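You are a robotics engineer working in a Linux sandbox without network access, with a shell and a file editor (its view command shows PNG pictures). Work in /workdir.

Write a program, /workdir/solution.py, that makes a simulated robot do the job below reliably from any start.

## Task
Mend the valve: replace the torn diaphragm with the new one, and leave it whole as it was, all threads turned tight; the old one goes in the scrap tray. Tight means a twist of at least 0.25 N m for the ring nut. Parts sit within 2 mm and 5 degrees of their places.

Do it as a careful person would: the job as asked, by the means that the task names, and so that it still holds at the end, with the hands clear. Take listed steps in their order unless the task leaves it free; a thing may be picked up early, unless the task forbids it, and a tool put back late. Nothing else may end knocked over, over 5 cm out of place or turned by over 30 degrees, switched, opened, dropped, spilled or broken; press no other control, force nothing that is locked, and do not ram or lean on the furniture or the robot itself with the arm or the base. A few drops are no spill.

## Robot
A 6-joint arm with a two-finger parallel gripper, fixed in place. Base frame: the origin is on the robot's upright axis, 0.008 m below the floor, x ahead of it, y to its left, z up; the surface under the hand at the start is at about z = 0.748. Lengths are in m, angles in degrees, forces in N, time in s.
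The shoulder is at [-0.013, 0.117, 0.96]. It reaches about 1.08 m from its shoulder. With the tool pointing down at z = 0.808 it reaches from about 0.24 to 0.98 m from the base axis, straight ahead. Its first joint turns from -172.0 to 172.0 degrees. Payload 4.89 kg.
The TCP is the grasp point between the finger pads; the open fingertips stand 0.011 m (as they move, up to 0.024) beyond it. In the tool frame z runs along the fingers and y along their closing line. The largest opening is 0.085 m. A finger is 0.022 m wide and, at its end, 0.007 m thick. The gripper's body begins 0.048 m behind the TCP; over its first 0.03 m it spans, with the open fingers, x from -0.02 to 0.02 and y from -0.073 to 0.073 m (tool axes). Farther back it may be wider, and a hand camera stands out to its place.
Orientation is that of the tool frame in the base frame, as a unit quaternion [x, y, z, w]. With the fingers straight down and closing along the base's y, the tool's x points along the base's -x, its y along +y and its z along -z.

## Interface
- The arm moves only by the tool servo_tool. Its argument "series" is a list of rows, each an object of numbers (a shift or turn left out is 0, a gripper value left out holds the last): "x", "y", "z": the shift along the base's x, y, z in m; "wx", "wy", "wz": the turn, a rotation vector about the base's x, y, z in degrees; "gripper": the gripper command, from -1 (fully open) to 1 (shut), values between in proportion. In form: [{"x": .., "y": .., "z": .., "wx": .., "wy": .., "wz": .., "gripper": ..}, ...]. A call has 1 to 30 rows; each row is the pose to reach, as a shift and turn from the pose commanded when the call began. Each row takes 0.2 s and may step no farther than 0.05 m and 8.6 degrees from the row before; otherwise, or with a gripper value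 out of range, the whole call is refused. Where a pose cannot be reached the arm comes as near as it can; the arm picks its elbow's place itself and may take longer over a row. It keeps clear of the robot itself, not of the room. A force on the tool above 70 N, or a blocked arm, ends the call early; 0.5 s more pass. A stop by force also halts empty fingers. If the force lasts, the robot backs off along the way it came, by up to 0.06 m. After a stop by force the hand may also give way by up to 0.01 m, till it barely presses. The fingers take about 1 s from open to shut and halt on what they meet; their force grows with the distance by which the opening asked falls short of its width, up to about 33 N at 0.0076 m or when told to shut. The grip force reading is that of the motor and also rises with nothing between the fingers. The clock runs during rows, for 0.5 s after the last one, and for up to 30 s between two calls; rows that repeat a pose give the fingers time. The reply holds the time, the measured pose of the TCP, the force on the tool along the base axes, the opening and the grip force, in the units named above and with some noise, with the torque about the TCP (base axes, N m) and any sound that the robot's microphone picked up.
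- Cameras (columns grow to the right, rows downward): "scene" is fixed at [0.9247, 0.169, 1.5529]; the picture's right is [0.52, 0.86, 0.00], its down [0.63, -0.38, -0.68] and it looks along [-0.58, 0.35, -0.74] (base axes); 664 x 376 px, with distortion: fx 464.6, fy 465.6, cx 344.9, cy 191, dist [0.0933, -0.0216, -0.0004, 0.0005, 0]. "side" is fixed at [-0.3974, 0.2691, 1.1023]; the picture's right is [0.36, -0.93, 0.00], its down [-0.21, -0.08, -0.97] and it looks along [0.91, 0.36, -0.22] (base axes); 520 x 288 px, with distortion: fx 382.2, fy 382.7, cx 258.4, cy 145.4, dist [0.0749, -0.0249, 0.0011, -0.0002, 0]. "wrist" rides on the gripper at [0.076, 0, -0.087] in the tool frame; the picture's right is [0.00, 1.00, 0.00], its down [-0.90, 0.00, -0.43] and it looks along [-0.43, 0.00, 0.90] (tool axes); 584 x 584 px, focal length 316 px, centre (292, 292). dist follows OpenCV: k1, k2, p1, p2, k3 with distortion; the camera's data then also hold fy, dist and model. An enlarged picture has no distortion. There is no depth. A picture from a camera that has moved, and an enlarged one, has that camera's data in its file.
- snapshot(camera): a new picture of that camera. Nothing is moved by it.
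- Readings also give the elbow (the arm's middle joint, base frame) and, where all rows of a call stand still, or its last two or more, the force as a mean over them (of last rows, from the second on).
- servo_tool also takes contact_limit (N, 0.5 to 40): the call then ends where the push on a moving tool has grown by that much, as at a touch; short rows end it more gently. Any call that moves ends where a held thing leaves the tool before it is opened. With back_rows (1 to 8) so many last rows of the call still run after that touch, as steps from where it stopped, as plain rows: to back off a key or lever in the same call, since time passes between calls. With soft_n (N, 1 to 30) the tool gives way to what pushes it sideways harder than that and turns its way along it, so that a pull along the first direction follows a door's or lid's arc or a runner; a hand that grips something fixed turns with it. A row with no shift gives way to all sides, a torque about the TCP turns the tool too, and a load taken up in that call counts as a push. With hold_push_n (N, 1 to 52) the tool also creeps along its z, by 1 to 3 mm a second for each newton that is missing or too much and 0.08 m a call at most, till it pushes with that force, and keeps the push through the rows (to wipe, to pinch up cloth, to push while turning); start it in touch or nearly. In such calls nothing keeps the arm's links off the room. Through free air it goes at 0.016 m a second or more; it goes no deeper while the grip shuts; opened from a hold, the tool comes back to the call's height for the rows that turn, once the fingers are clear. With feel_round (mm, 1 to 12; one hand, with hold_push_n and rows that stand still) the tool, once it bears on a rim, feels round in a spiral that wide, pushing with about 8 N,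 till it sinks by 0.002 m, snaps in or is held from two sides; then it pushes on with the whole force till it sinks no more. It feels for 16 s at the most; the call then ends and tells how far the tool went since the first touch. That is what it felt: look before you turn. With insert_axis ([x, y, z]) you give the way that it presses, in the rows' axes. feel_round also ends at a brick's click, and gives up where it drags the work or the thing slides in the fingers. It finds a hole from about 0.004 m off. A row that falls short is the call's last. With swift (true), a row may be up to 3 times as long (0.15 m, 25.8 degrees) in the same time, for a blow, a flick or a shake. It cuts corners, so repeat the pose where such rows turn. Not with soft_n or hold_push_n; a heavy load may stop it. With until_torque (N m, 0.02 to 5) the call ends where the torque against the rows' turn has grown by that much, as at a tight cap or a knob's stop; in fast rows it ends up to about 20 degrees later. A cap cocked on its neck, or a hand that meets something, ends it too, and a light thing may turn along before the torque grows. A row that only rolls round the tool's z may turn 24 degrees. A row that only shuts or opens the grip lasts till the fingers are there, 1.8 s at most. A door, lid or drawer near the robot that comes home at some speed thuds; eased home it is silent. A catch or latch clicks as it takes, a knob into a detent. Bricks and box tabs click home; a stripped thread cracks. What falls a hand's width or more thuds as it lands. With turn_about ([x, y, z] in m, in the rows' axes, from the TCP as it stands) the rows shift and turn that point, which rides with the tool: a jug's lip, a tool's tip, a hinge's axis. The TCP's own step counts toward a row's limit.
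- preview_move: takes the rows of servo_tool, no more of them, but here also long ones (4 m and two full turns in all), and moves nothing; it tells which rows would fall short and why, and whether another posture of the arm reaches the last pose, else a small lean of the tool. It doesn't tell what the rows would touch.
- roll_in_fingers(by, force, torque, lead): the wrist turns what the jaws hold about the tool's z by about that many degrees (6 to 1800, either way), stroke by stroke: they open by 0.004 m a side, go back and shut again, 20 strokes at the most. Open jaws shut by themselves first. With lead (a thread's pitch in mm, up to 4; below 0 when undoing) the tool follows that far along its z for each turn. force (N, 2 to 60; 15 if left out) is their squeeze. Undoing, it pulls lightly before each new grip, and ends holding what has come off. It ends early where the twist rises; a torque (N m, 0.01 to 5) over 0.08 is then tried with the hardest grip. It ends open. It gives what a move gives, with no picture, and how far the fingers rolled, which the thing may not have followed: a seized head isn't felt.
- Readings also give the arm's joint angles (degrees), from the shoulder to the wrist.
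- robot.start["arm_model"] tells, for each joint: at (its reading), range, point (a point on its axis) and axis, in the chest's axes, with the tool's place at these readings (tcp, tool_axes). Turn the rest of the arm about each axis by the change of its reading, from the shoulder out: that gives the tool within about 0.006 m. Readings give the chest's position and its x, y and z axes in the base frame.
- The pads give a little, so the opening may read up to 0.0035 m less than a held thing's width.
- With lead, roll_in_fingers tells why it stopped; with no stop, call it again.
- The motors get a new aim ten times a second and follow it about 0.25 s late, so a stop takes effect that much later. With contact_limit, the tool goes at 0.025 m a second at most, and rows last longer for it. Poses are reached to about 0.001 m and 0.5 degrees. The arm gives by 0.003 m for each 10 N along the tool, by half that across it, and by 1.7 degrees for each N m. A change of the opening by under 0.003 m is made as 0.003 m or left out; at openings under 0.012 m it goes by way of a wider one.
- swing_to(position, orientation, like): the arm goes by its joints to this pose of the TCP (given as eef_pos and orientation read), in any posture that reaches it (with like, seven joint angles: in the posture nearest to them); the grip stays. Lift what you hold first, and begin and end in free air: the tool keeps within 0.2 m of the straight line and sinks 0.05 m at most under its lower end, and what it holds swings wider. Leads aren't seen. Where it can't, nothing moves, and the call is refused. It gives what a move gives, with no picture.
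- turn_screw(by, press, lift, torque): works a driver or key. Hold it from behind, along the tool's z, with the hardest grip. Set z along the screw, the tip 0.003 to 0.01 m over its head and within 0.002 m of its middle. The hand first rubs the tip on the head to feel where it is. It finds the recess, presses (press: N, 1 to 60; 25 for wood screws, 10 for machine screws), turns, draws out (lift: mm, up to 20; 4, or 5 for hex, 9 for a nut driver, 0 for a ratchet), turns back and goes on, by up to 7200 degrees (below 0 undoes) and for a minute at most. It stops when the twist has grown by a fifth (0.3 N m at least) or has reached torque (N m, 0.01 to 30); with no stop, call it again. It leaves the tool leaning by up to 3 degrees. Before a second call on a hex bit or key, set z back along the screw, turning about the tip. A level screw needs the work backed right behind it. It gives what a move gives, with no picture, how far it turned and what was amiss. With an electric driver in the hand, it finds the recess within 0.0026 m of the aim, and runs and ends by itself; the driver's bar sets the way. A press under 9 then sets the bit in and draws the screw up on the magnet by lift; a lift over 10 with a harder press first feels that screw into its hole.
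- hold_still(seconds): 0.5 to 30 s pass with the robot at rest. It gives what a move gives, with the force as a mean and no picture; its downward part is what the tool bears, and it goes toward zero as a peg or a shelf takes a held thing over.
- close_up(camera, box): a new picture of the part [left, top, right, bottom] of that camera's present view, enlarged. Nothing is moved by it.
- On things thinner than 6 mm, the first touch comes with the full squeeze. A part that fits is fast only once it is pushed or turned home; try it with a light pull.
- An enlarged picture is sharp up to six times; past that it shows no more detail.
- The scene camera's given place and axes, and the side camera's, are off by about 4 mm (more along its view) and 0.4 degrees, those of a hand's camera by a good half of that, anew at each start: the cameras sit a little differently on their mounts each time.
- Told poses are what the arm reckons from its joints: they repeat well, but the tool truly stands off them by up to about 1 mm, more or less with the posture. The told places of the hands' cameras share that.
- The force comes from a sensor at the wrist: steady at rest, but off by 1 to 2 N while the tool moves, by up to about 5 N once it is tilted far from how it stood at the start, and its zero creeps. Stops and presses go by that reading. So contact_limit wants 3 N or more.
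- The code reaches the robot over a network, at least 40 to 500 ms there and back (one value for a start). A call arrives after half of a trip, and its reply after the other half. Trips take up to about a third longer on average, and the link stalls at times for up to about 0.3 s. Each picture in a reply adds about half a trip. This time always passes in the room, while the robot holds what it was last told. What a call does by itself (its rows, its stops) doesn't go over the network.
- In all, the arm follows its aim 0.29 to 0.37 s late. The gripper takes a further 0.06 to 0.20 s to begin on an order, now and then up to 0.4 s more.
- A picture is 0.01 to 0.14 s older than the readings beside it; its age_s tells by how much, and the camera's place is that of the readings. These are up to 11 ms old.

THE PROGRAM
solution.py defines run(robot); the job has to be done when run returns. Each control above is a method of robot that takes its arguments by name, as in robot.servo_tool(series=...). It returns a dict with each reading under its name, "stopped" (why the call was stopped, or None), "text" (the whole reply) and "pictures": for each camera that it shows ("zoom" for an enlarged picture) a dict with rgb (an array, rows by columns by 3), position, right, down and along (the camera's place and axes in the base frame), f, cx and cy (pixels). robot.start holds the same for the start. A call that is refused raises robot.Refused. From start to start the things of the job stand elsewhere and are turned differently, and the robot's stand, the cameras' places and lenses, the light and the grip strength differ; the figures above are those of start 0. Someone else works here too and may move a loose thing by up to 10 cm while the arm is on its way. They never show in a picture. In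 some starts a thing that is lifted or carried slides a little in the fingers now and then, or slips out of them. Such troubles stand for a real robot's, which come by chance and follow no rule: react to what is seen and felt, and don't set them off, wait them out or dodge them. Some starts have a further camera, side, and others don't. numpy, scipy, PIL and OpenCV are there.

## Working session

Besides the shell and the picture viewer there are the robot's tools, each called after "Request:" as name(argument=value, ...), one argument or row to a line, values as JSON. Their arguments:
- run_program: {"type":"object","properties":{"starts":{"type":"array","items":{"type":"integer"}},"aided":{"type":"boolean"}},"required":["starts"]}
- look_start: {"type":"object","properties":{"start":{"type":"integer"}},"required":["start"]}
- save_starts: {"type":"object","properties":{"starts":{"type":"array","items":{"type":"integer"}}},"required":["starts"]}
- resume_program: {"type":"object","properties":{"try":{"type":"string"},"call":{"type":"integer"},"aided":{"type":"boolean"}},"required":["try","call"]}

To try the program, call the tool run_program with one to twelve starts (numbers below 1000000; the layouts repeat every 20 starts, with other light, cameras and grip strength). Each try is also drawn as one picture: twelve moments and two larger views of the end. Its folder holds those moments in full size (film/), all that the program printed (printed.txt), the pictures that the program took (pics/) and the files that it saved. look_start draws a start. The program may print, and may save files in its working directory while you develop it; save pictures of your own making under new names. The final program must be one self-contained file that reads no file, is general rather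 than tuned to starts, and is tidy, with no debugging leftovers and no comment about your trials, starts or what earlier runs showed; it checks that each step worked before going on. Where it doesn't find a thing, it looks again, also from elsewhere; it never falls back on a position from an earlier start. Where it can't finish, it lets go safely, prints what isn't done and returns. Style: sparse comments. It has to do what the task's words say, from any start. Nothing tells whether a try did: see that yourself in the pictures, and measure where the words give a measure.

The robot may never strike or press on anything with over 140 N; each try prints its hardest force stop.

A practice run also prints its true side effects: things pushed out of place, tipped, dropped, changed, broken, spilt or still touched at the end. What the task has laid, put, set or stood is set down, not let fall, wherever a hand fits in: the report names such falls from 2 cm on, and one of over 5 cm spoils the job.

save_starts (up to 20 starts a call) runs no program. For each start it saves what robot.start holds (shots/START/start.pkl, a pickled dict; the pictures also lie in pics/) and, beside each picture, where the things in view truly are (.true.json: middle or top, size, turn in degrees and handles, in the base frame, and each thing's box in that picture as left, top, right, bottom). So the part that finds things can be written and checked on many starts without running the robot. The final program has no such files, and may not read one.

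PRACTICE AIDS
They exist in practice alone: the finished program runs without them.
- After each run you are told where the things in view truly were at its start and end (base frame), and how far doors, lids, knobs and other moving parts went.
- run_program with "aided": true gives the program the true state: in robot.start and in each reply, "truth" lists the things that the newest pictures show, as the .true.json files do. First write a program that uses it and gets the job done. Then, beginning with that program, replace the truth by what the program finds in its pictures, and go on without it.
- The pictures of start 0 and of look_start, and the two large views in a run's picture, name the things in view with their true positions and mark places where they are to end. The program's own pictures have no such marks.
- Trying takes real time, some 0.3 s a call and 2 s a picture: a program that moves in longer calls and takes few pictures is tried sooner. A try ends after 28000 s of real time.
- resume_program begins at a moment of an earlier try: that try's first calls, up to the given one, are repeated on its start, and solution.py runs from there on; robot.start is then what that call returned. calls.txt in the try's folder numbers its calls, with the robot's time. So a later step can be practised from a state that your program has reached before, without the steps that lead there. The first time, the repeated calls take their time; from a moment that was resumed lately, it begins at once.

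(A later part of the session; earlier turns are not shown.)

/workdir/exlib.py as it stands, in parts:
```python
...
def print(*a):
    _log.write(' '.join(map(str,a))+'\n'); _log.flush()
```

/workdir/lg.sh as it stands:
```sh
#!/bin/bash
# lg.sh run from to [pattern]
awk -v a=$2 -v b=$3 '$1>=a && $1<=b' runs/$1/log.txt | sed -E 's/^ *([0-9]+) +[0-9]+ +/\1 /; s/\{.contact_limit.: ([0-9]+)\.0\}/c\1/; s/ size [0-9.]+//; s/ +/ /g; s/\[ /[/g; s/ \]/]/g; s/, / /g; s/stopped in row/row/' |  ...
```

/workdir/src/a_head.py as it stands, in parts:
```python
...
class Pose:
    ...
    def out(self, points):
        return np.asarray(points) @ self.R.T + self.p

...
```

Request:
run_program(
  starts=[1,2,4,5,7,8],
  aided=true,
)

```text
start 1: the program ran to its end; ended at 821 s after 332 calls; force stops 0; side effects: none; picture: runs/014_start1/film.png
truly, at the start (base frame, m): diaphragm middle [0.798, 0.548, 0.766], turned 155.0 degrees; valve bonnet middle [0.541, 0.6, 0.852], turned 1.0 degrees; ring nut middle [0.541, 0.6, 0.825], turned 1.0 degrees; scrap tray top [0.325, 0.615, 0.755], turned 1.0 degrees; sprinkler valve body middle [0.541, 0.6, 0.788], turned 1.0 degrees; scrap tray middle [0.325, 0.615, 0.762], turned 1.0 degrees; valve repair board middle [0.54, 0.641, 0.747], turned 1.0 degrees
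truly, at the end (base frame, m): diaphragm middle [0.541, 0.6, 0.828], turned 162.0 degrees; valve bonnet middle [0.542, 0.6, 0.852], turned 141.0 degrees; ring nut middle [0.541, 0.6, 0.826], turned -88.0 degrees; torn diaphragm middle [0.325, 0.617, 0.77], turned 17.0 degrees; scrap tray top [0.325, 0.616, 0.755], turned 1.0 degrees; sprinkler valve body middle [0.541, 0.6, 0.788], turned 1.0 degrees; valve repair board middle [0.54, 0.642, 0.747], turned 1.0 degrees; scrap tray middle [0.325, 0.616, 0.762], turned 1.0 degrees; valve leaflet middle [0.547, 0.931, 0.875], turned 19.0 degrees
The valve is mended and the torn diaphragm is in the scrap tray.

start 2: the program ran to its end; ended at 704 s after 311 calls; force stops 0; side effects: none; picture: runs/014_start2/film.png
truly, at the start (base frame, m): diaphragm middle [0.77, 0.659, 0.752], turned -179.0 degrees; valve bonnet middle [0.478, 0.701, 0.836], turned 5.0 degrees; ring nut middle [0.478, 0.701, 0.811], turned 5.0 degrees; scrap tray top [0.269, 0.703, 0.745], turned 5.0 degrees; scrap tray middle [0.269, 0.703, 0.751], turned 5.0 degrees; sprinkler valve body middle [0.478, 0.701, 0.775], turned 5.0 degrees
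truly, at the end (base frame, m): diaphragm middle [0.478, 0.701, 0.813], turned -163.0 degrees; valve bonnet middle [0.478, 0.701, 0.836], turned -7.0 degrees; ring nut middle [0.478, 0.701, 0.811], turned -126.0 degrees; torn diaphragm middle [0.27, 0.703, 0.759], turned 19.0 degrees; scrap tray top [0.269, 0.703, 0.745], turned 5.0 degrees; sprinkler valve body middle [0.478, 0.701, 0.775], turned 4.0 degrees; valve repair board middle [0.475, 0.739, 0.736], turned 5.0 degrees; scrap tray middle [0.269, 0.703, 0.751], turned 5.0 degrees; valve leaflet middle [0.395, 1.002, 0.864], turned 15.0 degrees
The valve is mended and the torn diaphragm is in the scrap tray.

start 4: the program ran to its end; ended at 848 s after 355 calls; force stops 0; side effects: none; picture: runs/014_start4/film.png
truly, at the start (base frame, m): diaphragm middle [0.792, 0.644, 0.77], turned 143.0 degrees; valve bonnet middle [0.528, 0.599, 0.845], turned 7.0 degrees; ring nut middle [0.528, 0.599, 0.822], turned 7.0 degrees; scrap tray top [0.312, 0.595, 0.761], turned 7.0 degrees; scrap tray middle [0.312, 0.595, 0.767], turned 7.0 degrees; sprinkler valve body middle [0.528, 0.599, 0.789], turned 7.0 degrees; valve repair board middle [0.523, 0.642, 0.752], turned 7.0 degrees
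truly, at the end (base frame, m): diaphragm middle [0.53, 0.6, 0.824], turned 162.0 degrees; valve bonnet middle [0.529, 0.6, 0.845], turned 9.0 degrees; ring nut middle [0.529, 0.6, 0.822], turned -28.0 degrees; torn diaphragm middle [0.312, 0.596, 0.774], turned 20.0 degrees; scrap tray top [0.312, 0.596, 0.761], turned 7.0 degrees; sprinkler valve body middle [0.529, 0.6, 0.789], turned 6.0 degrees; valve repair board middle [0.524, 0.642, 0.752], turned 7.0 degrees; scrap tray middle [0.312, 0.596, 0.767], turned 7.0 degrees; valve leaflet middle [0.468, 0.927, 0.88], turned 1.0 degrees
! 429 the new diaphragm is not in the fingers
The valve is mended and the torn diaphragm is in the scrap tray.

start 5: the program ran to its end; ended at 740 s after 322 calls; force stops 0; side effects: none; picture: runs/014_start5/film.png
truly, at the start (base frame, m): diaphragm middle [0.729, 0.688, 0.755], turned -56.0 degrees; valve bonnet middle [0.515, 0.651, 0.835], turned 5.0 degrees; ring nut middle [0.515, 0.651, 0.811], turned 5.0 degrees; scrap tray top [0.294, 0.649, 0.746], turned 5.0 degrees; scrap tray middle [0.294, 0.649, 0.752], turned 5.0 degrees
truly, at the end (base frame, m): diaphragm middle [0.515, 0.652, 0.813], turned -50.0 degrees; valve bonnet middle [0.515, 0.652, 0.835], turned 7.0 degrees; ring nut middle [0.515, 0.652, 0.811], turned 0.0 degrees; torn diaphragm middle [0.293, 0.649, 0.759], turned 21.0 degrees; scrap tray top [0.294, 0.65, 0.746], turned 5.0 degrees; sprinkler valve body middle [0.515, 0.652, 0.776], turned 5.0 degrees; valve repair board middle [0.511, 0.69, 0.737], turned 5.0 degrees; scrap tray middle [0.294, 0.65, 0.752], turned 5.0 degrees; valve leaflet middle [0.477, 0.973, 0.865], turned 16.0 degrees
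! 57 the new diaphragm is not in the fingers
The valve is mended and the torn diaphragm is in the scrap tray.

start 7: the program ran to its end; ended at 743 s after 326 calls; force stops 0; side effects: none; picture: runs/014_start7/film.png
truly, at the start (base frame, m): diaphragm middle [0.728, 0.416, 0.757], turned 134.0 degrees; valve bonnet middle [0.516, 0.475, 0.836], turned -5.0 degrees; ring nut middle [0.516, 0.475, 0.812], turned -5.0 degrees; scrap tray top [0.32, 0.512, 0.747], turned -5.0 degrees; canning lid middle [-0.166, 0.651, 0.941], turned 75.0 degrees; new plum jam jar middle [-0.166, 0.651, 0.888], turned 75.0 degrees; canning lid middle [-0.157, 0.751, 0.941], turned 75.0 degrees; new apple sauce jar middle [-0.157, 0.751, 0.888], turned 75.0 degrees; empty can middle [-0.139, 0.834, 0.898], turned 95.0 degrees; empty can middle [-0.133, 0.909, 0.898], turned 55.0 degrees; scrap tray middle [0.32, 0.512, 0.753], turned -5.0 degrees; jar sealer pump middle [-0.298, 0.514, 0.982], slid to -0.0 (shut 0.0, open 0.038); jar sealer head middle [-0.28, 0.402, 1.011], slid to 0.0002 (shut 0.0, open 0.034); jar sealer middle [-0.285, 0.446, 0.957], turned 85.0 degrees; empty can middle [-0.217, 0.917, 0.898], turned 135.0 degrees
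truly, at the end (base frame, m): diaphragm middle [0.516, 0.476, 0.814], turned 147.0 degrees; valve bonnet middle [0.516, 0.477, 0.836], turned -3.0 degrees; ring nut middle [0.516, 0.477, 0.812], turned -60.0 degrees; torn diaphragm middle [0.321, 0.513, 0.761], turned 11.0 degrees; scrap tray top [0.32, 0.513, 0.747], turned -5.0 degrees; sprinkler valve body middle [0.516, 0.477, 0.777], turned -5.0 degrees; valve repair board middle [0.519, 0.514, 0.738], turned -5.0 degrees; scrap tray middle [0.32, 0.513, 0.753], turned -5.0 degrees
truly, parts that move: jar sealer pump slides from 0 (shut) to 38 (open) mm: -0 at the start, -0 to -0 on the way, -0 at the end; jar sealer head slides from 0 (shut) to 34 (open) mm: 0.2 at the start, 0.2 to 0.2 on the way, 0.2 at the end
The valve is mended and the torn diaphragm is in the scrap tray.

start 8: the program ran to its end; ended at 781 s after 336 calls; force stops 0; side effects: none; picture: runs/014_start8/film.png
truly, at the start (base frame, m): diaphragm middle [0.766, 0.555, 0.77], turned -127.0 degrees; valve bonnet middle [0.592, 0.529, 0.849], turned 1.0 degrees; ring nut middle [0.592, 0.529, 0.825], turned 1.0 degrees; scrap tray top [0.376, 0.546, 0.761], turned 1.0 degrees; sprinkler valve body middle [0.592, 0.529, 0.79], turned 1.0 degrees; scrap tray middle [0.376, 0.546, 0.767], turned 1.0 degrees; valve repair board middle [0.592, 0.566, 0.752], turned 1.0 degrees
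truly, at the end (base frame, m): diaphragm middle [0.592, 0.53, 0.827], turned -116.0 degrees; valve bonnet middle [0.593, 0.529, 0.849], turned 3.0 degrees; ring nut middle [0.592, 0.53, 0.825], turned -151.0 degrees; torn diaphragm middle [0.377, 0.546, 0.774], turned 15.0 degrees; scrap tray top [0.377, 0.546, 0.761], turned 0.0 degrees; sprinkler valve body middle [0.592, 0.53, 0.79], turned 0.0 degrees; valve repair board middle [0.592, 0.567, 0.752], turned 0.0 degrees; scrap tray middle [0.377, 0.546, 0.767], turned 0.0 degrees; valve leaflet middle [0.6, 0.844, 0.88], turned 5.0 degrees
! 375 the new diaphragm is not in the fingers
The valve is mended and the torn diaphragm is in the scrap tray.
```

```bash
cd /workdir && cat > st.py <<'E'
import sys,glob,re
import numpy as np
for d in sorted(glob.glob(f'runs/{sys.argv[1]}_start*'),key=lambda s:int(s.split('start')[1])):
    L=open(d+'/log.txt').read().split('\n'); out=[]
    ti=[i for i,l in enumerate(L) if '> tighten' in l]
    for i in ti:
        t=[]
        for l in L[i+1:]:
            if ' > ' in l: break
            m=re.search(r'servo 3  .* Tz (\S+)',l)
            if m: t.append(round(float(m.group(1))*100))
            elif ' servo ' in l: break
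        out.append(' '.join(map(str,t)))
    print(d.split('/')[1],'|',' // '.join(out),'|',L[-2].split()[-1])
    for l in L:
        if '!S' in l or 'crack' in l or 'thud' in l or '!!' in l: print('     ',re.sub(' +',' ',l)[:150])
E
python st.py 014; ./lg.sh 014_start4 405 436 '\*|!|servo .* (c[0-9]|w 0.0[0-3])' 150; echo; ./lg.sh 014_start5 44 66 '\*|!|servo .* (c[0-9]|w 0.0[0-3])' 150; echo;  ./lg.sh 014_start8 360 384 '\*|!|servo .* (c[0-9]|w 0.0[0-3])' 150
```

```text
014_start1 | 14 13 10 12 19 15 3 19 16 19 20 20 26 20 20 27 15 21 18 16 16 // 27 8 26 37 15 43 | 43
       660 1036 !S slide ring nut [-0.97 -0.25 -1.7 ] tilt 0 tool 0
       706 1176 !S slide ring nut [ 0.02 -0. -2.5 ] tilt 0 tool 0
       713 1182 !S slide ring nut [-0.44 -0.22 1.9 ] tilt 0 tool 0
       741 1268 !S slide ring nut [-0.33 0.12 -2. ] tilt 0 tool 0
014_start2 | 22 4 6 4 31 31 32 33 37 34 36 33 71 | 42
       498 780 !S slide bonnet [0.26 0.25 6.5 ] tilt 1 tool 0
       623 1013 !S slide ring nut [-0.21 0.63 1.8 ] tilt 0 tool 0
       640 1060 !S slide ring nut [-0.13 0.07 -1.9 ] tilt 0 tool 0
       647 1067 !S slide ring nut [-0.38 1.1 1.6 ] tilt 0 tool 0
014_start4 | 14 15 19 18 22 23 24 30 30 31 31 29 29 40 | 45
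       429 682 !! pick Setback('the new diaphragm is not in the fingers')
       712 1062 !S slide ring nut [ 0.38 0.45 -2.1 ] tilt 0 tool 0
       737 1126 !S slide ring nut [1.23 1.14 0.91] tilt 0 tool 0
       759 1190 !S slide ring nut [-0.01 0.1 -1.9 ] tilt 0 tool 0
       766 1197 !S slide ring nut [1.67 0.53 1.8 ] tilt 0 tool 0
014_start5 | 23 25 23 27 30 31 33 34 33 34 36 54 | 44
       57 80 !! pick Setback('the new diaphragm is not in the fingers')
       639 1031 !S slide ring nut [-1.33 -1.32 -2. ] tilt 0 tool 1
       657 1090 !S slide ring nut [-0.25 -0.23 -2.3 ] tilt 0 tool 1
       664 1097 !S slide ring nut [-1.17 -1. 1.9 ] tilt 0 tool 0
       689 1164 !S slide ring nut [-0.15 -0.33 -2.5 ] tilt 0 tool 0
014_start7 | 17 19 22 25 28 4 30 30 34 36 35 37 38 35 60 | 41
       665 1075 !S slide ring nut [ 0.75 0.54 -2.1 ] tilt 0 tool 0
       689 1134 !S slide ring nut [-1.47 -1.55 0.59] tilt 0 tool 0
014_start8 | 29 28 32 32 30 34 34 32 32 43 | 45
       376 612 !S slide new diaphragm [-6.51 -2.89 79.53] tilt 0 tool 0
       376 612 !! lower_in Setback('the new diaphragm is not in the fingers')
       698 1088 !S slide ring nut [1.67 1.5 0.81] tilt 0 tool 0
       723 1147 !S slide ring nut [ 1.73 0.69 -1.9 ] tilt 0 tool 0
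406 * 38 fit neck 2 score 0.81 at [0.1 0.28 0.1] tilt 0.2
410 * 39 fit diaphragm 1 score 0.77 at [4.87 -120.88 -66.9] tilt 0.1 err [0.55 0.16 1.38] 0 
414 * 40 fit diaphragm 2 score 0.78 at [4.94 -120.92 -67.1] tilt 0.1 err [0.64 0.11 1.17] 0 
417 . 161 servo 3 [0.5343 0.4779 0.8198] j6 0.1 F [0.0 -0.1 0.6] Tz 0.0 w 0.0311 0.0 
418 . 162 servo 3 [0.5336 0.4787 0.8199] j6 0.1 F [-0.3 -0.1 0.6] Tz -0.01 w 0.0311 0.1 
420 . 163 servo 3 [0.5327 0.4776 0.8198] j6 0.1 F [-0.2 0.0 0.8] Tz 0.0 w 0.0311 0.1 
421 . 164 servo 3 [0.5343 0.4781 0.8198] j6 0.1 F [-0.3 0.1 0.7] Tz 0.01 w 0.0311 0.0 
423 . 165 servo 3 [0.5334 0.4784 0.82] j6 0.1 F [-0.6 0.1 1.0] Tz 0.01 w 0.0311 0.0 
424 . 166 servo 3 [0.5334 0.4783 0.82] j6 0.1 F [-0.6 0.3 0.6] Tz 0.0 w 0.0311 0.0 
427 . 167 servo 10 c6 [0.5339 0.4776 0.7845] j6 0.1 F [-0.1 0.1 0.7] Tz -0.02 w 0.0311 0.0 
429 !! pick Setback('the new diaphragm is not in the fingers')
431 . 169 servo 3 [0.5339 0.4776 0.7846] j6 0.1 F [0.1 0.1 0.6] Tz -0.01 w 0.014 0.0 
434 . 170 servo 7 [0.5331 0.4783 0.8245] j6 0.1 F [0.1 0.1 0.2] Tz -0.02 w 0.014 0.0 

46 . 29 servo 7 [0.7126 0.6803 0.8094] j6 13.6 F [1.6 1.2 0.2] Tz 0.0 w 0.032 0.0 
47 . 30 servo 3 [0.7126 0.6803 0.8094] j6 13.6 F [1.7 1.3 0.0] Tz -0.01 w 0.032 0.1 
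49 . 31 servo 3 [0.7137 0.6798 0.8095] j6 13.6 F [1.3 1.2 0.0] Tz -0.01 w 0.032 0.1 
50 . 32 servo 3 [0.7137 0.6808 0.8093] j6 13.6 F [1.2 1.2 0.1] Tz -0.01 w 0.032 0.2 
51 . 33 servo 3 [0.7127 0.6802 0.8086] j6 13.6 F [1.4 1.7 0.5] Tz -0.03 w 0.032 0.0 
53 . 34 servo 3 [0.7137 0.6809 0.8092] j6 13.6 F [0.9 1.3 0.4] Tz -0.03 w 0.032 0.1 
55 . 35 servo 9 c6 [0.7243 0.6852 0.777] j6 13.4 F [1.3 1.2 0.5] Tz -0.01 w 0.032 0.0 
57 !! pick Setback('the new diaphragm is not in the fingers')
59 . 37 servo 3 [0.7243 0.6854 0.7765] j6 13.4 F [1.0 1.4 0.0] Tz -0.02 w 0.0141 0.1 
61 . 38 servo 7 [0.7119 0.6801 0.8141] j6 13.6 F [1.6 0.7 0.0] Tz 0.0 w 0.0141 0.1 
64 * 15 fit diaphragm 1 score 0.04 at [212.91 24.53 -61.67] tilt 0.8 err [71.8 11.52 -0.97] 0 

361 . 143 servo 3 [0.7655 0.5551 0.8284] j6 0.1 F [0.3 0.7 1.1] Tz 0.01 w 0.0317 0.0 
362 . 144 servo 3 [0.7655 0.5551 0.8284] j6 0.1 F [0.2 0.6 0.9] Tz 0.01 w 0.0317 0.1 
364 . 145 servo 3 [0.7655 0.5551 0.8284] j6 0.1 F [0.1 0.8 0.9] Tz 0.0 w 0.0317 0.0 
366 . 146 servo 3 [0.7659 0.5561 0.8282] j6 0.2 F [0.2 0.3 1.0] Tz 0.01 w 0.0317 0.0 
367 . 147 servo 3 [0.765 0.5557 0.8284] j6 0.2 F [0.1 0.7 0.6] Tz -0.01 w 0.0317 0.1 
370 . 148 servo 9 c6 [0.765 0.5558 0.7936] j6 0.2 F [0.0 0.8 0.2] Tz 0.01 w 0.0317 0.0 
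372 . 149 servo 3 [0.765 0.5557 0.7935] j6 0.2 F [0.0 0.7 0.3] Tz -0.01 w 0.0096 32.9 
374 . 150 servo 5 c20 [0.7647 0.5557 0.8057] j6 0.2 F [0.1 0.7 -0.5] Tz 0.01 w 0.0096 32.7 
376 !S slide new diaphragm [-6.51 -2.89 79.53] tilt 0 tool 0
376 !! lower_in Setback('the new diaphragm is not in the fingers')
378 . 152 servo 3 [0.7572 0.5547 0.8731] j6 -0.1 F [0.2 0.7 -0.1] Tz 0.0 w 0.0139 0.0 
380 . 153 servo 7 [0.757 0.5548 0.9131] j6 -0.1 F [-0.1 0.3 -0.2] Tz -0.01 w 0.0139 0.0 
383 * 39 fit diaphragm 1 score 0.16 at [158.57 30.39 14.14] tilt 1.8 err [-14.5 5.24 75.05] 0 
```

```bash
cd /workdir && ./lg.sh 014_start1 615 830 '\*|servo (2[0-9]|1[0-9] c)|> tig' 175 | head -34; ./lg.sh 014_start1 745 800 'servo 3' 175 | awk 'NR%3==0'; for r in 1 2 4 5 7 8; do ./lg.sh 014_start$r 0 900 'fit ring nut 2' 100 | sed -n '1p;$p' | cut -d' ' -f8-; grep -m1 -o 'ring nut 2.*size [0-9.]*' runs/014_start$r/log.txt | grep -o 'size.*'; done
```

```text
633 * 69 hand ring nut 1 score 0.78 at [-0.23 -0.97 84.71] tilt 0.4 err [-0.29 -0.14 0.57] 0 
633 * in hand True [0.22 0.48 27.54] [0.07 0.29] -> [0.39 -0.18 26.79] [0.13 0.14] err [-0.29 -0.14 0.58] 0
640 . 263 servo 15 c4 [0.5406 0.6 0.867] j6 0.2 F [0.7 -0.3 -0.2] Tz 0.0 w 0.0625 34.9 
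644 . 265 servo 19 c4 [0.5414 0.5999 0.8498] j6 0.2 F [0.6 -0.4 -0.1] Tz 0.0 w 0.0625 34.5 row 11: TOUCH 
651 . 266 servo 24 {'until_torque': 0.12 'hold_push_n': 4.0} [0.5411 0.5993 0.8486] j6 135.2 F [-0.3 -1.3 3.7] Tz 0.05 w 0.0625 35.2 
672 . 271 servo 24 {'until_torque': 0.12 'hold_push_n': 4.0} [0.5412 0.5998 0.8467] j6 -10.1 F [-0.7 -0.5 3.3] Tz 0.03 w 0.0615 35.1 
678 . 272 servo 24 {'until_torque': 0.12 'hold_push_n': 4.0} [0.5414 0.5994 0.8456] j6 124.9 F [0.3 -0.4 3.9] Tz 0.04 w 0.0615 35.4 
699 . 277 servo 24 {'until_torque': 0.12 'hold_push_n': 4.0} [0.541 0.5997 0.8428] j6 -9.7 F [1.0 -0.5 3.7] Tz 0.04 w 0.0615 35.2 
704 . 278 servo 24 {'until_torque': 0.12 'hold_push_n': 4.0} [0.541 0.5998 0.842] j6 125.1 F [-0.6 -0.9 3.5] Tz 0.02 w 0.0615 35.2 
726 . 283 servo 24 {'until_torque': 0.12 'hold_push_n': 4.0} [0.5411 0.5995 0.8406] j6 -9.9 F [-0.9 -1.7 3.0] Tz 0.05 w 0.0615 35.3 
732 . 284 servo 24 {'until_torque': 0.12 'hold_push_n': 4.0} [0.5413 0.6002 0.8396] j6 125.1 F [0.5 1.8 5.1] Tz 0.03 w 0.0615 35.5 
748 . 289 servo 24 {'until_torque': 0.12 'hold_push_n': 4.0} [0.5413 0.5999 0.8376] j6 -106.7 F [0.5 0.1 0.9] Tz -0.15 w 0.0612 34.8 row 7: the torque grew by the amount asked
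748 > tighten
783 . 311 servo 24 {'until_torque': 0.12 'hold_push_n': 4.0} [0.5412 0.5998 0.8373] j6 -47.3 F [0.0 0.7 0.2] Tz -0.5 w 0.0615 34.7 row 6: the torque grew by the amount asked 
783 > tighten
801 * 70 fit ring nut 1 score 0.81 at [0.16 0.22 -2.38] tilt 0.1 err [0.18 0.01 -0.52] 0 
805 * 71 fit ring nut 2 score 0.79 at [0.22 0.22 -2.31] tilt 0.2 err [0.24 0.04 -0.46] 0 
813 * 72 fit torn diaphragm 1 score 0.78 at [-216.42 16.92 -61.7] tilt 0.0 err [-0.18 -0.05 0.36] 0 
816 * 73 fit torn diaphragm 2 score 0.76 at [-216.27 16.91 -61.91] tilt 0.1 err [-0. -0.03 0.15] 0 
751 . 291 servo 3 [0.5412 0.5999 0.8376] j6 -104.4 F [0.5 0.4 -0.5] Tz 0.13 w 0.0612 34.9 
756 . 294 servo 3 [0.5413 0.5999 0.8375] j6 -99.8 F [-1.3 -1.4 0.6] Tz 0.19 w 0.0612 34.5 
760 . 297 servo 3 [0.5413 0.5998 0.8375] j6 -95.6 F [1.7 0.9 -0.6] Tz 0.19 w 0.0612 34.2 
765 . 300 servo 3 [0.5413 0.5998 0.8375] j6 -91.1 F [-0.8 -0.7 0.1] Tz 0.2 w 0.0612 34.7 
770 . 303 servo 3 [0.5413 0.5998 0.8375] j6 -86.7 F [0.0 0.1 -0.6] Tz 0.2 w 0.0612 35.0 
775 . 306 servo 3 [0.5413 0.5999 0.8375] j6 -82.1 F [1.6 0.4 0.1] Tz 0.15 w 0.0612 34.9 
779 . 309 servo 3 [0.5413 0.5998 0.8375] j6 -77.5 F [1.0 0.3 -0.2] Tz 0.16 w 0.0615 35.1 
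786 . 313 servo 3 [0.5412 0.5998 0.8373] j6 -46.0 F [1.7 -0.6 -0.3] Tz 0.08 w 0.0615 34.8 
791 . 316 servo 3 [0.5412 0.5998 0.8373] j6 -41.5 F [2.5 0.2 -0.9] Tz 0.15 w 0.0612 34.4 
score 0.80 at [0.13 -0.04 -3.17] tilt 0.1 err [-0.1 -0.18 -0.31] 0 
score 0.79 at [0.22 0.22 -2.31] tilt 0.2 err [0.24 0.04 -0.46] 0 
size 1.136
score 0.83 at [-0.08 -0.08 -2.48] tilt 0.2 err [0.02 0.26 0.54] 0 
score 0.78 at [0.03 0.01 -2.13] tilt 0.1 err [0.14 0.54 0.89] 0 
size 1.079
score 0.80 at [0.05 -0.04 -2.18] tilt 0.0 err [0.61 -0.24 0.39] 0 
score 0.79 at [0.53 0.55 -2.12] tilt 0.0 err [0.19 -0.42 0.45] 0 
size 1.003
score 0.67 at [-0.02 0.1 -2.7] tilt 0.7 err [0.06 -0.01 -1.89] 0 
score 0.75 at [0.02 -0.03 -2.5] tilt 0.3 err [0.36 -1.04 -1.69] 0 
size 1.052
score 0.84 at [-0.08 0.09 -2.25] tilt 0.3 err [-0.25 0.34 0.54] 0 
score 0.81 at [0.1 1.24 -2.14] tilt 0.4 err [0.25 -0.33 0.65] 0 
size 1.052
score 0.77 at [-0.13 -0.16 -2.41] tilt 0.2 err [-0.54 0.34 -0.33] 0 
score 0.76 at [0.3 0.37 -2.65] tilt 0.2 err [0.12 0.06 -0.57] 0 
size 1.038
```

```bash
cd /workdir && ls && wc -l src/*.py && cat src/g_job.py
```

```text
acc.py
ba.py
build.sh
cal0.py
data
ed.py
ex1.py
exlib.py
keep
lay.py
ld.py
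lg.sh
log.txt
mont.py
pics
runs
shots
solution.py
sp.py
sp2.py
sp3.py
src
st.py
start0
sv.py
t1.py
t2.py
t3.py
t4.py
tab.py
tmp
vt.py
   92 src/a_head.py
  140 src/b_shapes.py
   72 src/c_robot.py
  219 src/d_vision.py
   86 src/e_arm.py
  167 src/f_bench.py
  491 src/g_job.py
   69 src/z_dev.py
 1336 total
# ---------------------------------------------------------------- the job

class Repair:
    CALIBRATION = ((0.2, 0, 30), (0.09, 0, 120), (0.09, 20, 60), (0.065, 0, 0), (0.08, -20, 0), (0.08, 20, 0),
                   (0.08, 0, -80))
    PITCH, TRIES = 2.3, 6
    SNUG, TIGHT, FIRM = 0.12, 0.28, 0.4

    def __init__(self, robot):
        self.arm, self.troubles = Arm(robot), (Setback, robot.Refused)
        self.bench = self.size = self.held = self.in_hand = None
        self.tight = False
        self.body = Part("valve body", NECK, 0.0, 0.0, 0.0, 0.0, 0.0, (0,))
        self.nut = Part("ring nut", NUT, 54.9, 12.0, 7.0, -2.35, 17.0, (0, 14, 90, 166, 180))
        self.bonnet = Part("bonnet", BONNET, 24.2, 46.0, 10.0, 0.0, 22.0, (0, 16, 102))
        self.spring = Part("spring", SPRING, 18.9, 15.0, 6.0, 0.0, 22.0, (0, 90))
        self.torn = Part("torn diaphragm", TORN_DIAPHRAGM, 11.0, 18.5, 6.0, -4.0, 6.2, (0, 22, 119))
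        self.new = Part("new diaphragm", NEW_DIAPHRAGM, 11.0, 18.5, 6.0, -4.0, 6.2, (0, 22, 119))
        self.parts = [self.body, self.nut, self.bonnet, self.spring, self.torn, self.new]

    # ---- where things are

    def middle(self, part, pose=None):
        return (pose or part.pose).out(UP * part.shape.height * self.size / 2)

    def seat(self, part):
        return self.body.pose + UP * part.seat * self.size

    def on_valve(self, part):
        return norm((self.middle(part) - self.body.pose.p)[:2]) < 0.03 and self.middle(part)[2] > self.body.pose.p[2]

    def offset(self, part):
        return self.middle(part) - self.middle(part, self.seat(part))

    def seated(self, part):
        aside, above = (0.002, 0.003) if part is self.spring else (0.0017, 0.0015)
        return norm(self.offset(part)[:2]) < aside and abs(self.offset(part)[2]) < above and angle(part.pose.z, UP) < 3.5

    def lying(self, but=None):
        return [part for part in self.parts if part.pose and part not in (but, self.held)]

    def screens(self, part, spot):
        """The shapes that may hide some of a part at this spot."""
        return [(other.shape, other.pose) for other in self.lying(part) if norm(other.pose.p - spot) < 0.09]

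    def resting(self, part, spot, R):
        """The pose of a part with its middle over the spot and its lowest point level with it."""
        lowest = (part.shape.hull @ R[2]).min() * self.size
        return Pose(spot - np.r_[self.middle(part, Pose([0, 0, 0], R))[:2], lowest], R)

    # ---- getting about

    def outline(self, opening):
        points = hand_points(opening)
        return np.r_[points, self.in_hand.out(self.held.shape.hull * self.size)] if self.held else points

    def check_grip(self):
        part = self.held
        if part:
            part.pose = self.arm.pose * self.in_hand
            if not -0.005 < self.arm.opening - part.width * self.size < 0.003:
                self.held = None
                raise Setback(f"the {part.name} is not in the fingers")

    def travel(self, target, opening=None):
        """Goes to a pose, over whatever stands in the way."""
        start, corners = self.arm.pose, [target]
        if self.bench:
            top = self.bench.heights(self.lying(), 0.014)
            hand = np.r_[self.outline(self.arm.opening), hand_points(opening or self.arm.opening)]
            path = [blend(start, target, t) for t in np.linspace(0, 1, 30)]
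            lacks = [(pose.p[2], 0.012 - self.bench.gap(top, arm_points(pose, hand))) for pose in path]
            cruise = max((z + lack for z, lack in lacks if lack > 0), default=0)
        else:
            cruise = target.p[2]
        corners[:0] = [within_reach(pose + UP * (cruise - pose.p[2])) for pose in (start, target)
                       if cruise > pose.p[2] + 0.003]
        stopped = self.arm.follow(corners, 0.025 if self.held else 0.04, opening)
        self.check_grip()
        if norm(self.arm.pose.p - target.p) > 0.008:
            raise Setback(f"the arm did not get through ({stopped})")

    def look_at(self, spot, radius, distance=0.08, lean=0, roll=0, unlike=None):
        """A close-up from the nearest pose to the one asked that is in reach and has a free view."""
        top, hand = self.bench.heights(self.lying(), 0.008), hand_points(WIDE)
        wanted = turn(heading(bearing(spot - SHOULDER) - 90) * lean) @ -UP
        choices = sorted(((angle(z, wanted) + abs(r - roll) / 5 + 500 * extra, z, r, extra) for z in LEANS
                          for r in range(-160, 161, 20) for extra in (0, 0.04, 0.08)), key=lambda choice: choice[0])
        for _, z, r, extra in choices:
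            pose = tool_pose(spot - z * (distance + extra), z, r)
            ray = unit(pose.out(self.arm.lens.camera.p) - spot)
            if (reachable(pose) and angle(ray, UP) < 65 and not (unlike and angle(ray, unit(unlike.camera.p - spot)) < 22)
                    and self.bench.gap(top, np.r_[arm_points(pose, hand), spot + np.outer(np.r_[0.06:0.16:0.01], ray)]) > 0.01):
                self.travel(pose, WIDE)
                return self.arm.picture(spot, radius)
        return None

    def overview(self, spot):
        """A picture of the bench from above the spot, with the camera on the robot's side."""
        pose = within_reach(tool_pose(np.r_[spot[:2], SURFACE + 0.3], -UP, 0))
        if self.bench:
            roll = (bearing(-pose.R[:, 0]) - bearing(self.bench.frame.R[:, 1]) + 180) % 360 - 180
            pose = tool_pose(pose.p, -UP, roll)
        self.travel(pose, None if self.held else WIDE)
        return self.arm.picture()

    def survey(self):
        self.bench.survey(self.overview(self.bench.frame.out(-0.05 * LEFT)))

    # ---- finding things

    def find_valve(self):
        chart, home = Chart(Pose(UP * SURFACE), 1.2, 0.004), self.arm.pose.p
        for side in (None, 0, 35, -35, 70, -70):
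            if side is None:
                view = self.arm.scene_picture()
            else:
                view = self.overview(SHOULDER + 0.6 * heading(bearing(home - SHOULDER) + side))
            for hint in chart.valves(view, home)[:2]:
                wide = self.overview(hint - 0.04 * heading(bearing(hint - SHOULDER)))
                if any(self.calibrate(spot, wide) for spot in chart.valves(wide, hint)[:1]):
                    return
                self.bench = None
        raise Setback("the valve was not found")

    def calibrate(self, spot, wide):
        """Measures the valve's place and size, and the hand camera's mount, from views round the bonnet."""
        view = self.arm.picture(spot + UP * 0.09, 0.075)
        fit = max((best_fit([view], DOME, size, [Pose(spot + UP * Bench.VALVE_HEIGHT * size)], grid(0.04, 0.0015),
                            axis=UP) for size in np.geomspace(0.00085, 0.00135, 20)), key=lambda f: f.score)
        if fit.score < 0.35:
            return False
        self.size, self.body.pose, self.bonnet.pose = fit.size, fit.pose, fit.pose
        self.bench = Bench(fit.pose.p, fit.size, wide)
        sights = [(view, fit)]
        for distance, lean, roll in self.CALIBRATION:
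            view = self.look_at(self.middle(self.bonnet), 0.05, distance, lean, roll)
            poses = [self.bonnet.pose + UP * rise for rise in np.arange(-0.018, 0.019, 0.006)]
            fit = view and best_fit([view], DOME, self.size, poses, grid(0.016, 0.001), axis=UP)
            if fit and fit.score > 0.35:
                sights.append((view, fit))
            if len(sights) < 2:
                return False
            self.bonnet.pose, self.arm.mount, self.size = intersect(sights)
        views, fit = [view for view, _ in sights[1:]], Fit(self.bonnet.pose, self.size, 0.0)
        for view in views:
            view.camera = view.told * self.arm.mount
        for _ in range(2):
            fit = refine(views, DOME, fit.pose, fit.size, sized=True, mounted=True)
        if fit.score < DOME.enough or len(views) < 4:
            return False
        self.size, self.arm.mount = fit.size, views[0].told.inv() * views[0].camera
        self.body.pose = Pose(self.middle(self.bonnet, fit.pose) - UP * BONNET.height * self.size / 2)
        self.bench = Bench(self.body.pose.p, self.size, self.overview(self.bench.frame.out(-0.05 * LEFT)))
        for part in (self.nut, self.bonnet, self.spring, self.torn):
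            part.pose = self.seat(part)
        return True

    def examine(self, part, poses, spread):
        """Looks for the part round these poses, and confirms it from a second side."""
        shape, spot = part.shape, self.middle(part, poses[0])
        radius = np.hypot(shape.radius, shape.height / 2) * self.size + 0.005
        first = self.look_at(spot, radius + spread, 0.07 + spread, roll=60)
        if not first:
            return False
        poses = [pose * Pose([0, 0, 0], turn(UP * spin)) for pose in poses for spin in shape.spins]
        fit = best_fit([first], shape, self.size, poses, grid(spread, 0.001 + spread / 50), self.screens(part, spot))
        spot = self.middle(part, fit.pose)
        second = fit.score > shape.enough and self.look_at(spot, radius + 0.005, 0.075, unlike=first)
        if not second:
            return False
        depths = np.outer(np.arange(-0.015, 0.015, 0.0007), unit(spot - first.camera.p))
        poses = [fit.pose * Pose([0, 0, 0], turn(UP * spin)) for spin in shape.spins]
        fit = best_fit([first, second], shape, self.size, poses, depths, self.screens(part, spot))
        if part in (self.spring, self.body) and angle(fit.pose.z, UP) < 10:
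            fit = refine([first, second], shape, fit.pose, self.size, self.screens(part, spot), axis=UP)
        if fit.score > shape.enough:
            part.pose = fit.pose
        return fit.score > shape.enough

    def guesses(self, part):
        """Where to look for a part: where it was last, on the valve, at blue spots, and all over the bench."""
        def lies_at(spot):
            spot = np.r_[spot[:2], bench.floor(spot)]
            return [self.resting(part, spot, R) for R in tilted(part.rests, 15)]

        bench, last = self.bench, self.middle(part) if part.pose else self.bench.frame.p
        tiles = sorted(grid(0.54, 0.09) @ bench.frame.R.T, key=norm)
        if part.pose:
            yield [part.pose], 0.012
            if norm(self.offset(part)[:2]) < 0.05 and part is not self.body:
                middles = [self.middle(part, self.seat(part)) + UP * rise for rise in (0, 0.008, 0.02)]
                yield [Pose(p, R) * Pose(-self.middle(part, Pose([0, 0, 0]))) for p in middles
                       for R in tilted((0, 15, 30, 45), 15)], 0.012
            if self.seated(part):
                yield from (([part.pose + shift], 0.06) for shift in tiles[:9])
        if part is self.new:
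            self.survey()
            for spot in sorted(bench.blue_spots, key=lambda spot: norm(spot - last)):
                if bench.frame.into(spot)[1] < bench.back + 0.02:
                    yield lies_at(spot), 0.03
        for shift in tiles if part is not self.body else ():
            x, y, _ = bench.frame.into(last + shift)
            if abs(x) < 0.48 and -0.33 < y < bench.back + 0.04:
                yield lies_at(last + shift), 0.05

    def locate(self, part):
        """Finds a part; where that shows the valve to have shifted, what sits in it goes along."""
        seat, mounted = self.seat(part), [other for other in self.lying(part) if self.on_valve(other)]
        if not any(self.examine(part, poses, spread) for poses, spread in self.guesses(part)):
            raise Setback(f"the {part.name} was not found")
        shift = self.middle(part) - self.middle(part, seat)
        level = abs(shift[2]) < 0.003 and angle(part.pose.z, UP) < 3.5
        if part is self.body or level and (part is self.nut or norm(shift[:2]) > 0.004):
            shift[2] = 0
            self.body.pose = seat + (shift - UP * part.seat * self.size)
            self.bench.plate += shift
            for other in set(mounted) - {self.body}:
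                other.pose += shift

    # ---- handling

    def plan_grasp(self, part):
        """The tool pose that takes the part most nearly along its axis, and the opening to come with."""
        top, axis = self.bench.heights(self.lying(part), 0.002), part.pose.z
        width, hold = part.width * self.size, part.pose.out(UP * part.hold * self.size)
        depth = part.depth * self.size
        if part is self.nut:
            # The palm has to clear the bonnet when the nut is right down.
            depth = min(depth, 0.043 + tip_reach(width) - (BONNET.height - part.seat - part.hold) * self.size)
        choices = []
        for z in [-UP if angle(axis, UP) < 2 else -axis] * (angle(axis, UP) < 48) + LEANS:
            skew = angle(z, -axis)
            if skew < 2:
                turns = [tool_pose(hold, z, roll).R for roll in range(-150, 151, 15)]
            else:
                turns = [np.c_[np.cross(y, z), y, z] for y in np.outer([1, -1], unit(np.cross(z, axis)))]
            for R in turns:
                for aside, spare in ((0, 0.02), (0, 0.008), (0.006, 0.012), (-0.006, 0.012)):
                    pose = Pose(hold + R @ [aside, 0, depth - tip_reach(width)], R)
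                    choices.append((max(skew, 2) + abs(roll_of(pose)) / 20 + 1500 * abs(aside) - 400 * spare, pose, spare))
        for _, pose, spare in sorted(choices, key=lambda choice: choice[0]):
            opening = min(WIDE, width + spare)
            hand = np.r_[hand_points(opening), hand_points(width + 0.004)]
            way = [pose + pose.z * -back for back in (0, 0.015, 0.03)]
            if all(reachable(at) and self.bench.gap(top, arm_points(at, hand)) > 0.0005
                   and not part.shape.contains(part.pose.into(at.out(hand)) / self.size).any() for at in way):
                return pose, opening
        raise Setback(f"the fingers cannot get at the {part.name}")

    def reach_for(self, part):
        """Brings the open fingers round a part that has just been located."""
        grasp, opening = self.plan_grasp(part)
        self.travel(grasp + grasp.z * -0.035, opening)
        self.arm.line_up(grasp)
        if self.arm.feel(grasp.z * ((grasp.p - self.arm.pose.p) @ grasp.z), limit=6):
            raise Setback(f"the fingers met something on their way to the {part.name}")

    def pick(self, part):
        self.reach_for(part)
        on_valve, self.in_hand = self.on_valve(part), self.arm.pose.inv() * part.pose
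        if part is self.nut and on_valve:
            self.unscrew()
        self.arm.grip(0)
        self.held = part
        self.check_grip()
        rise = self.body.pose.p[2] + (part.entry + 6) * self.size - part.pose.p[2] if on_valve else 0
        stopped = self.arm.feel(UP * max(rise, 0.012), limit=20)
        self.check_grip()
        if stopped:
            self.release()
            raise Setback(f"the {part.name} does not come free")

    def look_in_hand(self):
        """Measures how the part sits in the fingers; the spring's coils are too alike to tell from one side."""
        part = self.held
        if part is self.spring:
            return True
        shape, spot = part.shape, self.middle(part)
        view = self.arm.picture(spot, np.hypot(shape.radius, shape.height / 2) * self.size + 0.012)
        if part in (self.torn, self.new):
            view.squash = 1 - self.arm.opening / (part.width * self.size)
        tool, pivot = self.arm.pose, Pose(self.in_hand.out(UP * part.hold * self.size))
        poses = [tool * pivot * Pose([0, 0, 0], turn(LEFT * tilt)) * pivot.inv() * self.in_hand * Pose([0, 0, 0], turn(UP * spin))
                 for tilt in range(-24, 25, 6) for spin in shape.spins]
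        shifts = grid(0.012, 0.001)[:, [0, 2, 1]] @ tool.R.T
        screens = self.screens(part, spot)
        kept = refine([view], shape, part.pose, self.size, screens, gripped=True, reaches=(0.6, 0.4, 0.3, 0.2, 0.2))
        slid = best_fit([view], shape, self.size, poses, shifts, screens, gripped=True)
        fit = slid if slid.score > kept.score + 0.03 else kept
        if fit.score < 0.8 * shape.enough:
            return False
        part.pose, self.in_hand = fit.pose, tool.inv() * fit.pose
        return True

    def release(self):
        part, self.held = self.held, None
        self.arm.grip(self.arm.opening + 0.014)
        self.arm.follow([self.arm.pose + self.arm.pose.z * -0.03], 0.01)
        if angle(part.pose.z, UP) < 30 and not self.on_valve(part):
            spot = self.middle(part)
            part.pose = self.resting(part, np.r_[spot[:2], self.bench.floor(spot)], swing(part.pose.z, UP) @ part.pose.R)

    def plan_setting(self, spot):
        """The tool pose that stands the held part on the spot, as nearly upright as the hand allows."""
        part = self.held
        top, hand = self.bench.heights(self.lying(), 0.004), hand_points(min(WIDE, self.arm.opening + 0.014))
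        upright = swing(part.pose.z, UP) @ self.arm.pose.R
        lean, choices = angle(upright[:, 2], -UP), []
        for limit in range(50, 0, -10):
            eased = turn(unit(np.cross(upright[:, 2], -UP)) * max(0, lean - limit)) @ upright
            for spin in range(0, 360, 10):
                pose = self.resting(part, spot, turn(UP * spin) @ eased @ self.in_hand.R) * self.in_hand.inv()
                choices.append((abs(roll_of(pose)) / 20 - limit, pose))
        for _, pose in sorted(choices, key=lambda choice: choice[0]):
            if reachable(pose + UP * 0.03) and self.bench.gap(top, arm_points(pose, hand)) > 0.002:
                return pose
        raise Setback(f"there is no way to set the {part.name} down")

    def set_down(self, spot):
        part = self.held
        self.travel(within_reach(self.plan_setting(spot) + UP * 0.07))
        self.look_in_hand()
        target = self.plan_setting(spot)
        touched = (self.arm.follow([target + UP * 0.01], 0.005, contact_limit=4) or self.arm.feel(UP * -0.035, 0.002))
        self.check_grip()
        if not touched or self.arm.pose.p[2] > target.p[2] + 0.012:
            raise Setback(f"the {part.name} did not touch down where it should")
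        self.release()

    def park(self):
        self.set_down(self.bench.free_spot([self.middle(part) for part in self.lying() if not self.on_valve(part)]))

    def lower_in(self, part, guide, slack):
        """Lowers the held part over or into its guide, until it bears within slack of its seat."""
        def aim(level):
            return Pose(centre + UP * level, swing(part.pose.z, UP) @ part.pose.R) * self.in_hand.inv()

        centre = self.body.pose.p + self.offset(guide) * [0.5, 0.5, 0]
        clear = (BONNET.height if part is self.nut else part.entry) * self.size + 0.016
        self.travel(tool_pose(aim(clear).p, -UP, 0))
        for nudge in (0 * UP, 0 * UP, AHEAD, -AHEAD, LEFT, -LEFT):
            if not self.look_in_hand() or angle(self.in_hand.z, -UP) > 12:
                break
            target = aim(part.entry * self.size + 0.004) + 0.0012 * nudge
            self.arm.follow([aim(clear)])
            if not self.arm.feel(target.p - self.arm.pose.p):
                self.arm.line_up(target)
                self.arm.feel(UP * ((part.seat - part.entry) * self.size - 0.012), 0.002)
            self.check_grip()
            if self.arm.reading["stopped"] and -0.004 < self.offset(part)[2] < slack * self.size:
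                return
            self.arm.feel(UP * (aim(clear).p[2] - self.arm.pose.p[2]), limit=20)
            self.check_grip()
        raise Setback(f"the {part.name} does not go in")

    def let_go(self):
        """Sets down what is held and draws the open hand back."""
        if self.held:
            try:
                self.survey()
                return self.park()
            except Setback:
                if self.held:
                    self.arm.feel(UP * -0.35)
                    return self.release()
        self.arm.grip(self.arm.opening + 0.014)
        self.arm.follow([within_reach(self.arm.pose + self.arm.pose.z * -0.04)], 0.01)

    # ---- what is to hold after each step

    def handy(self, part):
        return angle(self.plan_grasp(part)[0].z, -part.pose.z) < 3

    def removed(self, part):
        return not self.on_valve(part)

    def scrapped(self, part):
        tray = self.removed(part) and self.bench.spot_tray(self.arm.picture())
        return tray and tray.covers(self.middle(part), -0.018) and part.pose.p[2] < tray.pose.p[2]

    def tightened(self, part):
        return self.tight and self.seated(part)

    # ---- the steps

    def set_aside(self, part):
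        self.pick(part)
        self.park()

    def unscrew(self):
        # The body stands loose: a push keeps it from turning along while the nut is still tight.
        self.tight = False
        self.arm.grip(0)
        self.arm.servo([{}] * 6, hold_push_n=10)
        self.arm.twist(-60, 4, hold_push_n=10)
        self.arm.regrip(0)
        for _ in range(3):
            self.arm.roll(by=-1800, force=30, torque=1.5, lead=-1000 * self.PITCH * self.size)
            if self.arm.opening < self.nut.width * self.size + 0.003:
                return
        raise Setback("the ring nut does not come off")

    def scrap(self, part):
        self.pick(part)
        self.set_down(self.find_tray().pose.p - UP * 0.014)

    def find_tray(self):
        for side in (0, -0.2, 0.2, 0):
            if self.bench.tray:
                known = self.bench.tray.pose.p
                self.travel(within_reach(tool_pose(known + UP * 0.09 + 0.03 * heading(bearing(known - SHOULDER)), -UP, 0)))
                tray = self.bench.spot_tray(self.arm.picture())
                if tray and norm(tray.pose.p - known) < 0.025:
                    return tray
            self.bench.spot_tray(self.overview(self.bench.frame.out(AHEAD * side)))
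        raise Setback("the scrap tray was not found")

    def put_in(self, part):
        if not self.handy(part):
            return self.set_aside(part)
        guide, slack = {self.spring: (self.new, 10), self.nut: (self.bonnet, 11)}.get(part, (self.body, 3))
        if self.removed(part):
            self.locate(guide)
            self.locate(part)
        self.pick(part)
        self.lower_in(part, guide, slack)
        if part is self.nut:
            self.tight = self.screw_down()
        self.release()
        part.pose = Pose(self.seat(part).p, part.pose.R)

    def screw_down(self):
        for _ in range(16):
            if roll_of(self.arm.pose) > 5:
                self.arm.regrip(-145)
                self.check_grip()
            if self.arm.twist(135, 6, until_torque=self.SNUG, hold_push_n=4) and self.tighten():
                return True
        return False

    def tighten(self):
        """Turns on in small steps, lest the body turn along; tells whether the twist got high enough."""
        twists = [0.0]
        while len(twists) < 22 and twists[-1] < self.FIRM:
            self.arm.twist(1.5, 1.5)
            twists.append(self.arm.reading["ft_torque"][2])
        return max(twists) > self.TIGHT

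    def achieve(self, part, goal, action):
        """Looks at the part and acts on it, over again until the goal is seen to hold."""
        trouble = Setback(f"the {part.name} is not as it should be")
        for tries_left in range(self.TRIES, -1, -1):
            try:
                self.locate(part)
                if goal(part):
                    return
                if tries_left:
                    action(part)
            except self.troubles as error:
                trouble = error
                self.let_go()
        raise trouble

    def steps(self):
        return [("lay the new diaphragm ready", self.new, self.handy, self.set_aside),
                ("take off the ring nut", self.nut, self.removed, self.set_aside),
                ("take off the bonnet", self.bonnet, self.removed, self.set_aside),
                ("take out the spring", self.spring, self.removed, self.set_aside),
                ("put the torn diaphragm in the scrap tray", self.torn, self.scrapped, self.scrap),
                ("put in the new diaphragm", self.new, self.seated, self.put_in),
                ("put in the spring", self.spring, self.seated, self.put_in),
                ("put on the bonnet", self.bonnet, self.seated, self.put_in),
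                ("screw the ring nut tight", self.nut, self.tightened, self.put_in),
                ("check the scrap tray", self.torn, self.scrapped, self.scrap)]


def run(robot):
    repair = Repair(robot)
    steps = repair.steps()
    try:
        repair.find_valve()
        while steps:
            repair.survey()
            repair.achieve(*steps[0][1:])
            steps.pop(0)
        repair.survey()
    except repair.troubles as trouble:
        print(f"Stopped: {trouble}. Not done: {'; '.join(step[0] for step in steps)}.")
        return
    print("The valve is mended and the torn diaphragm is in the scrap tray.")
```

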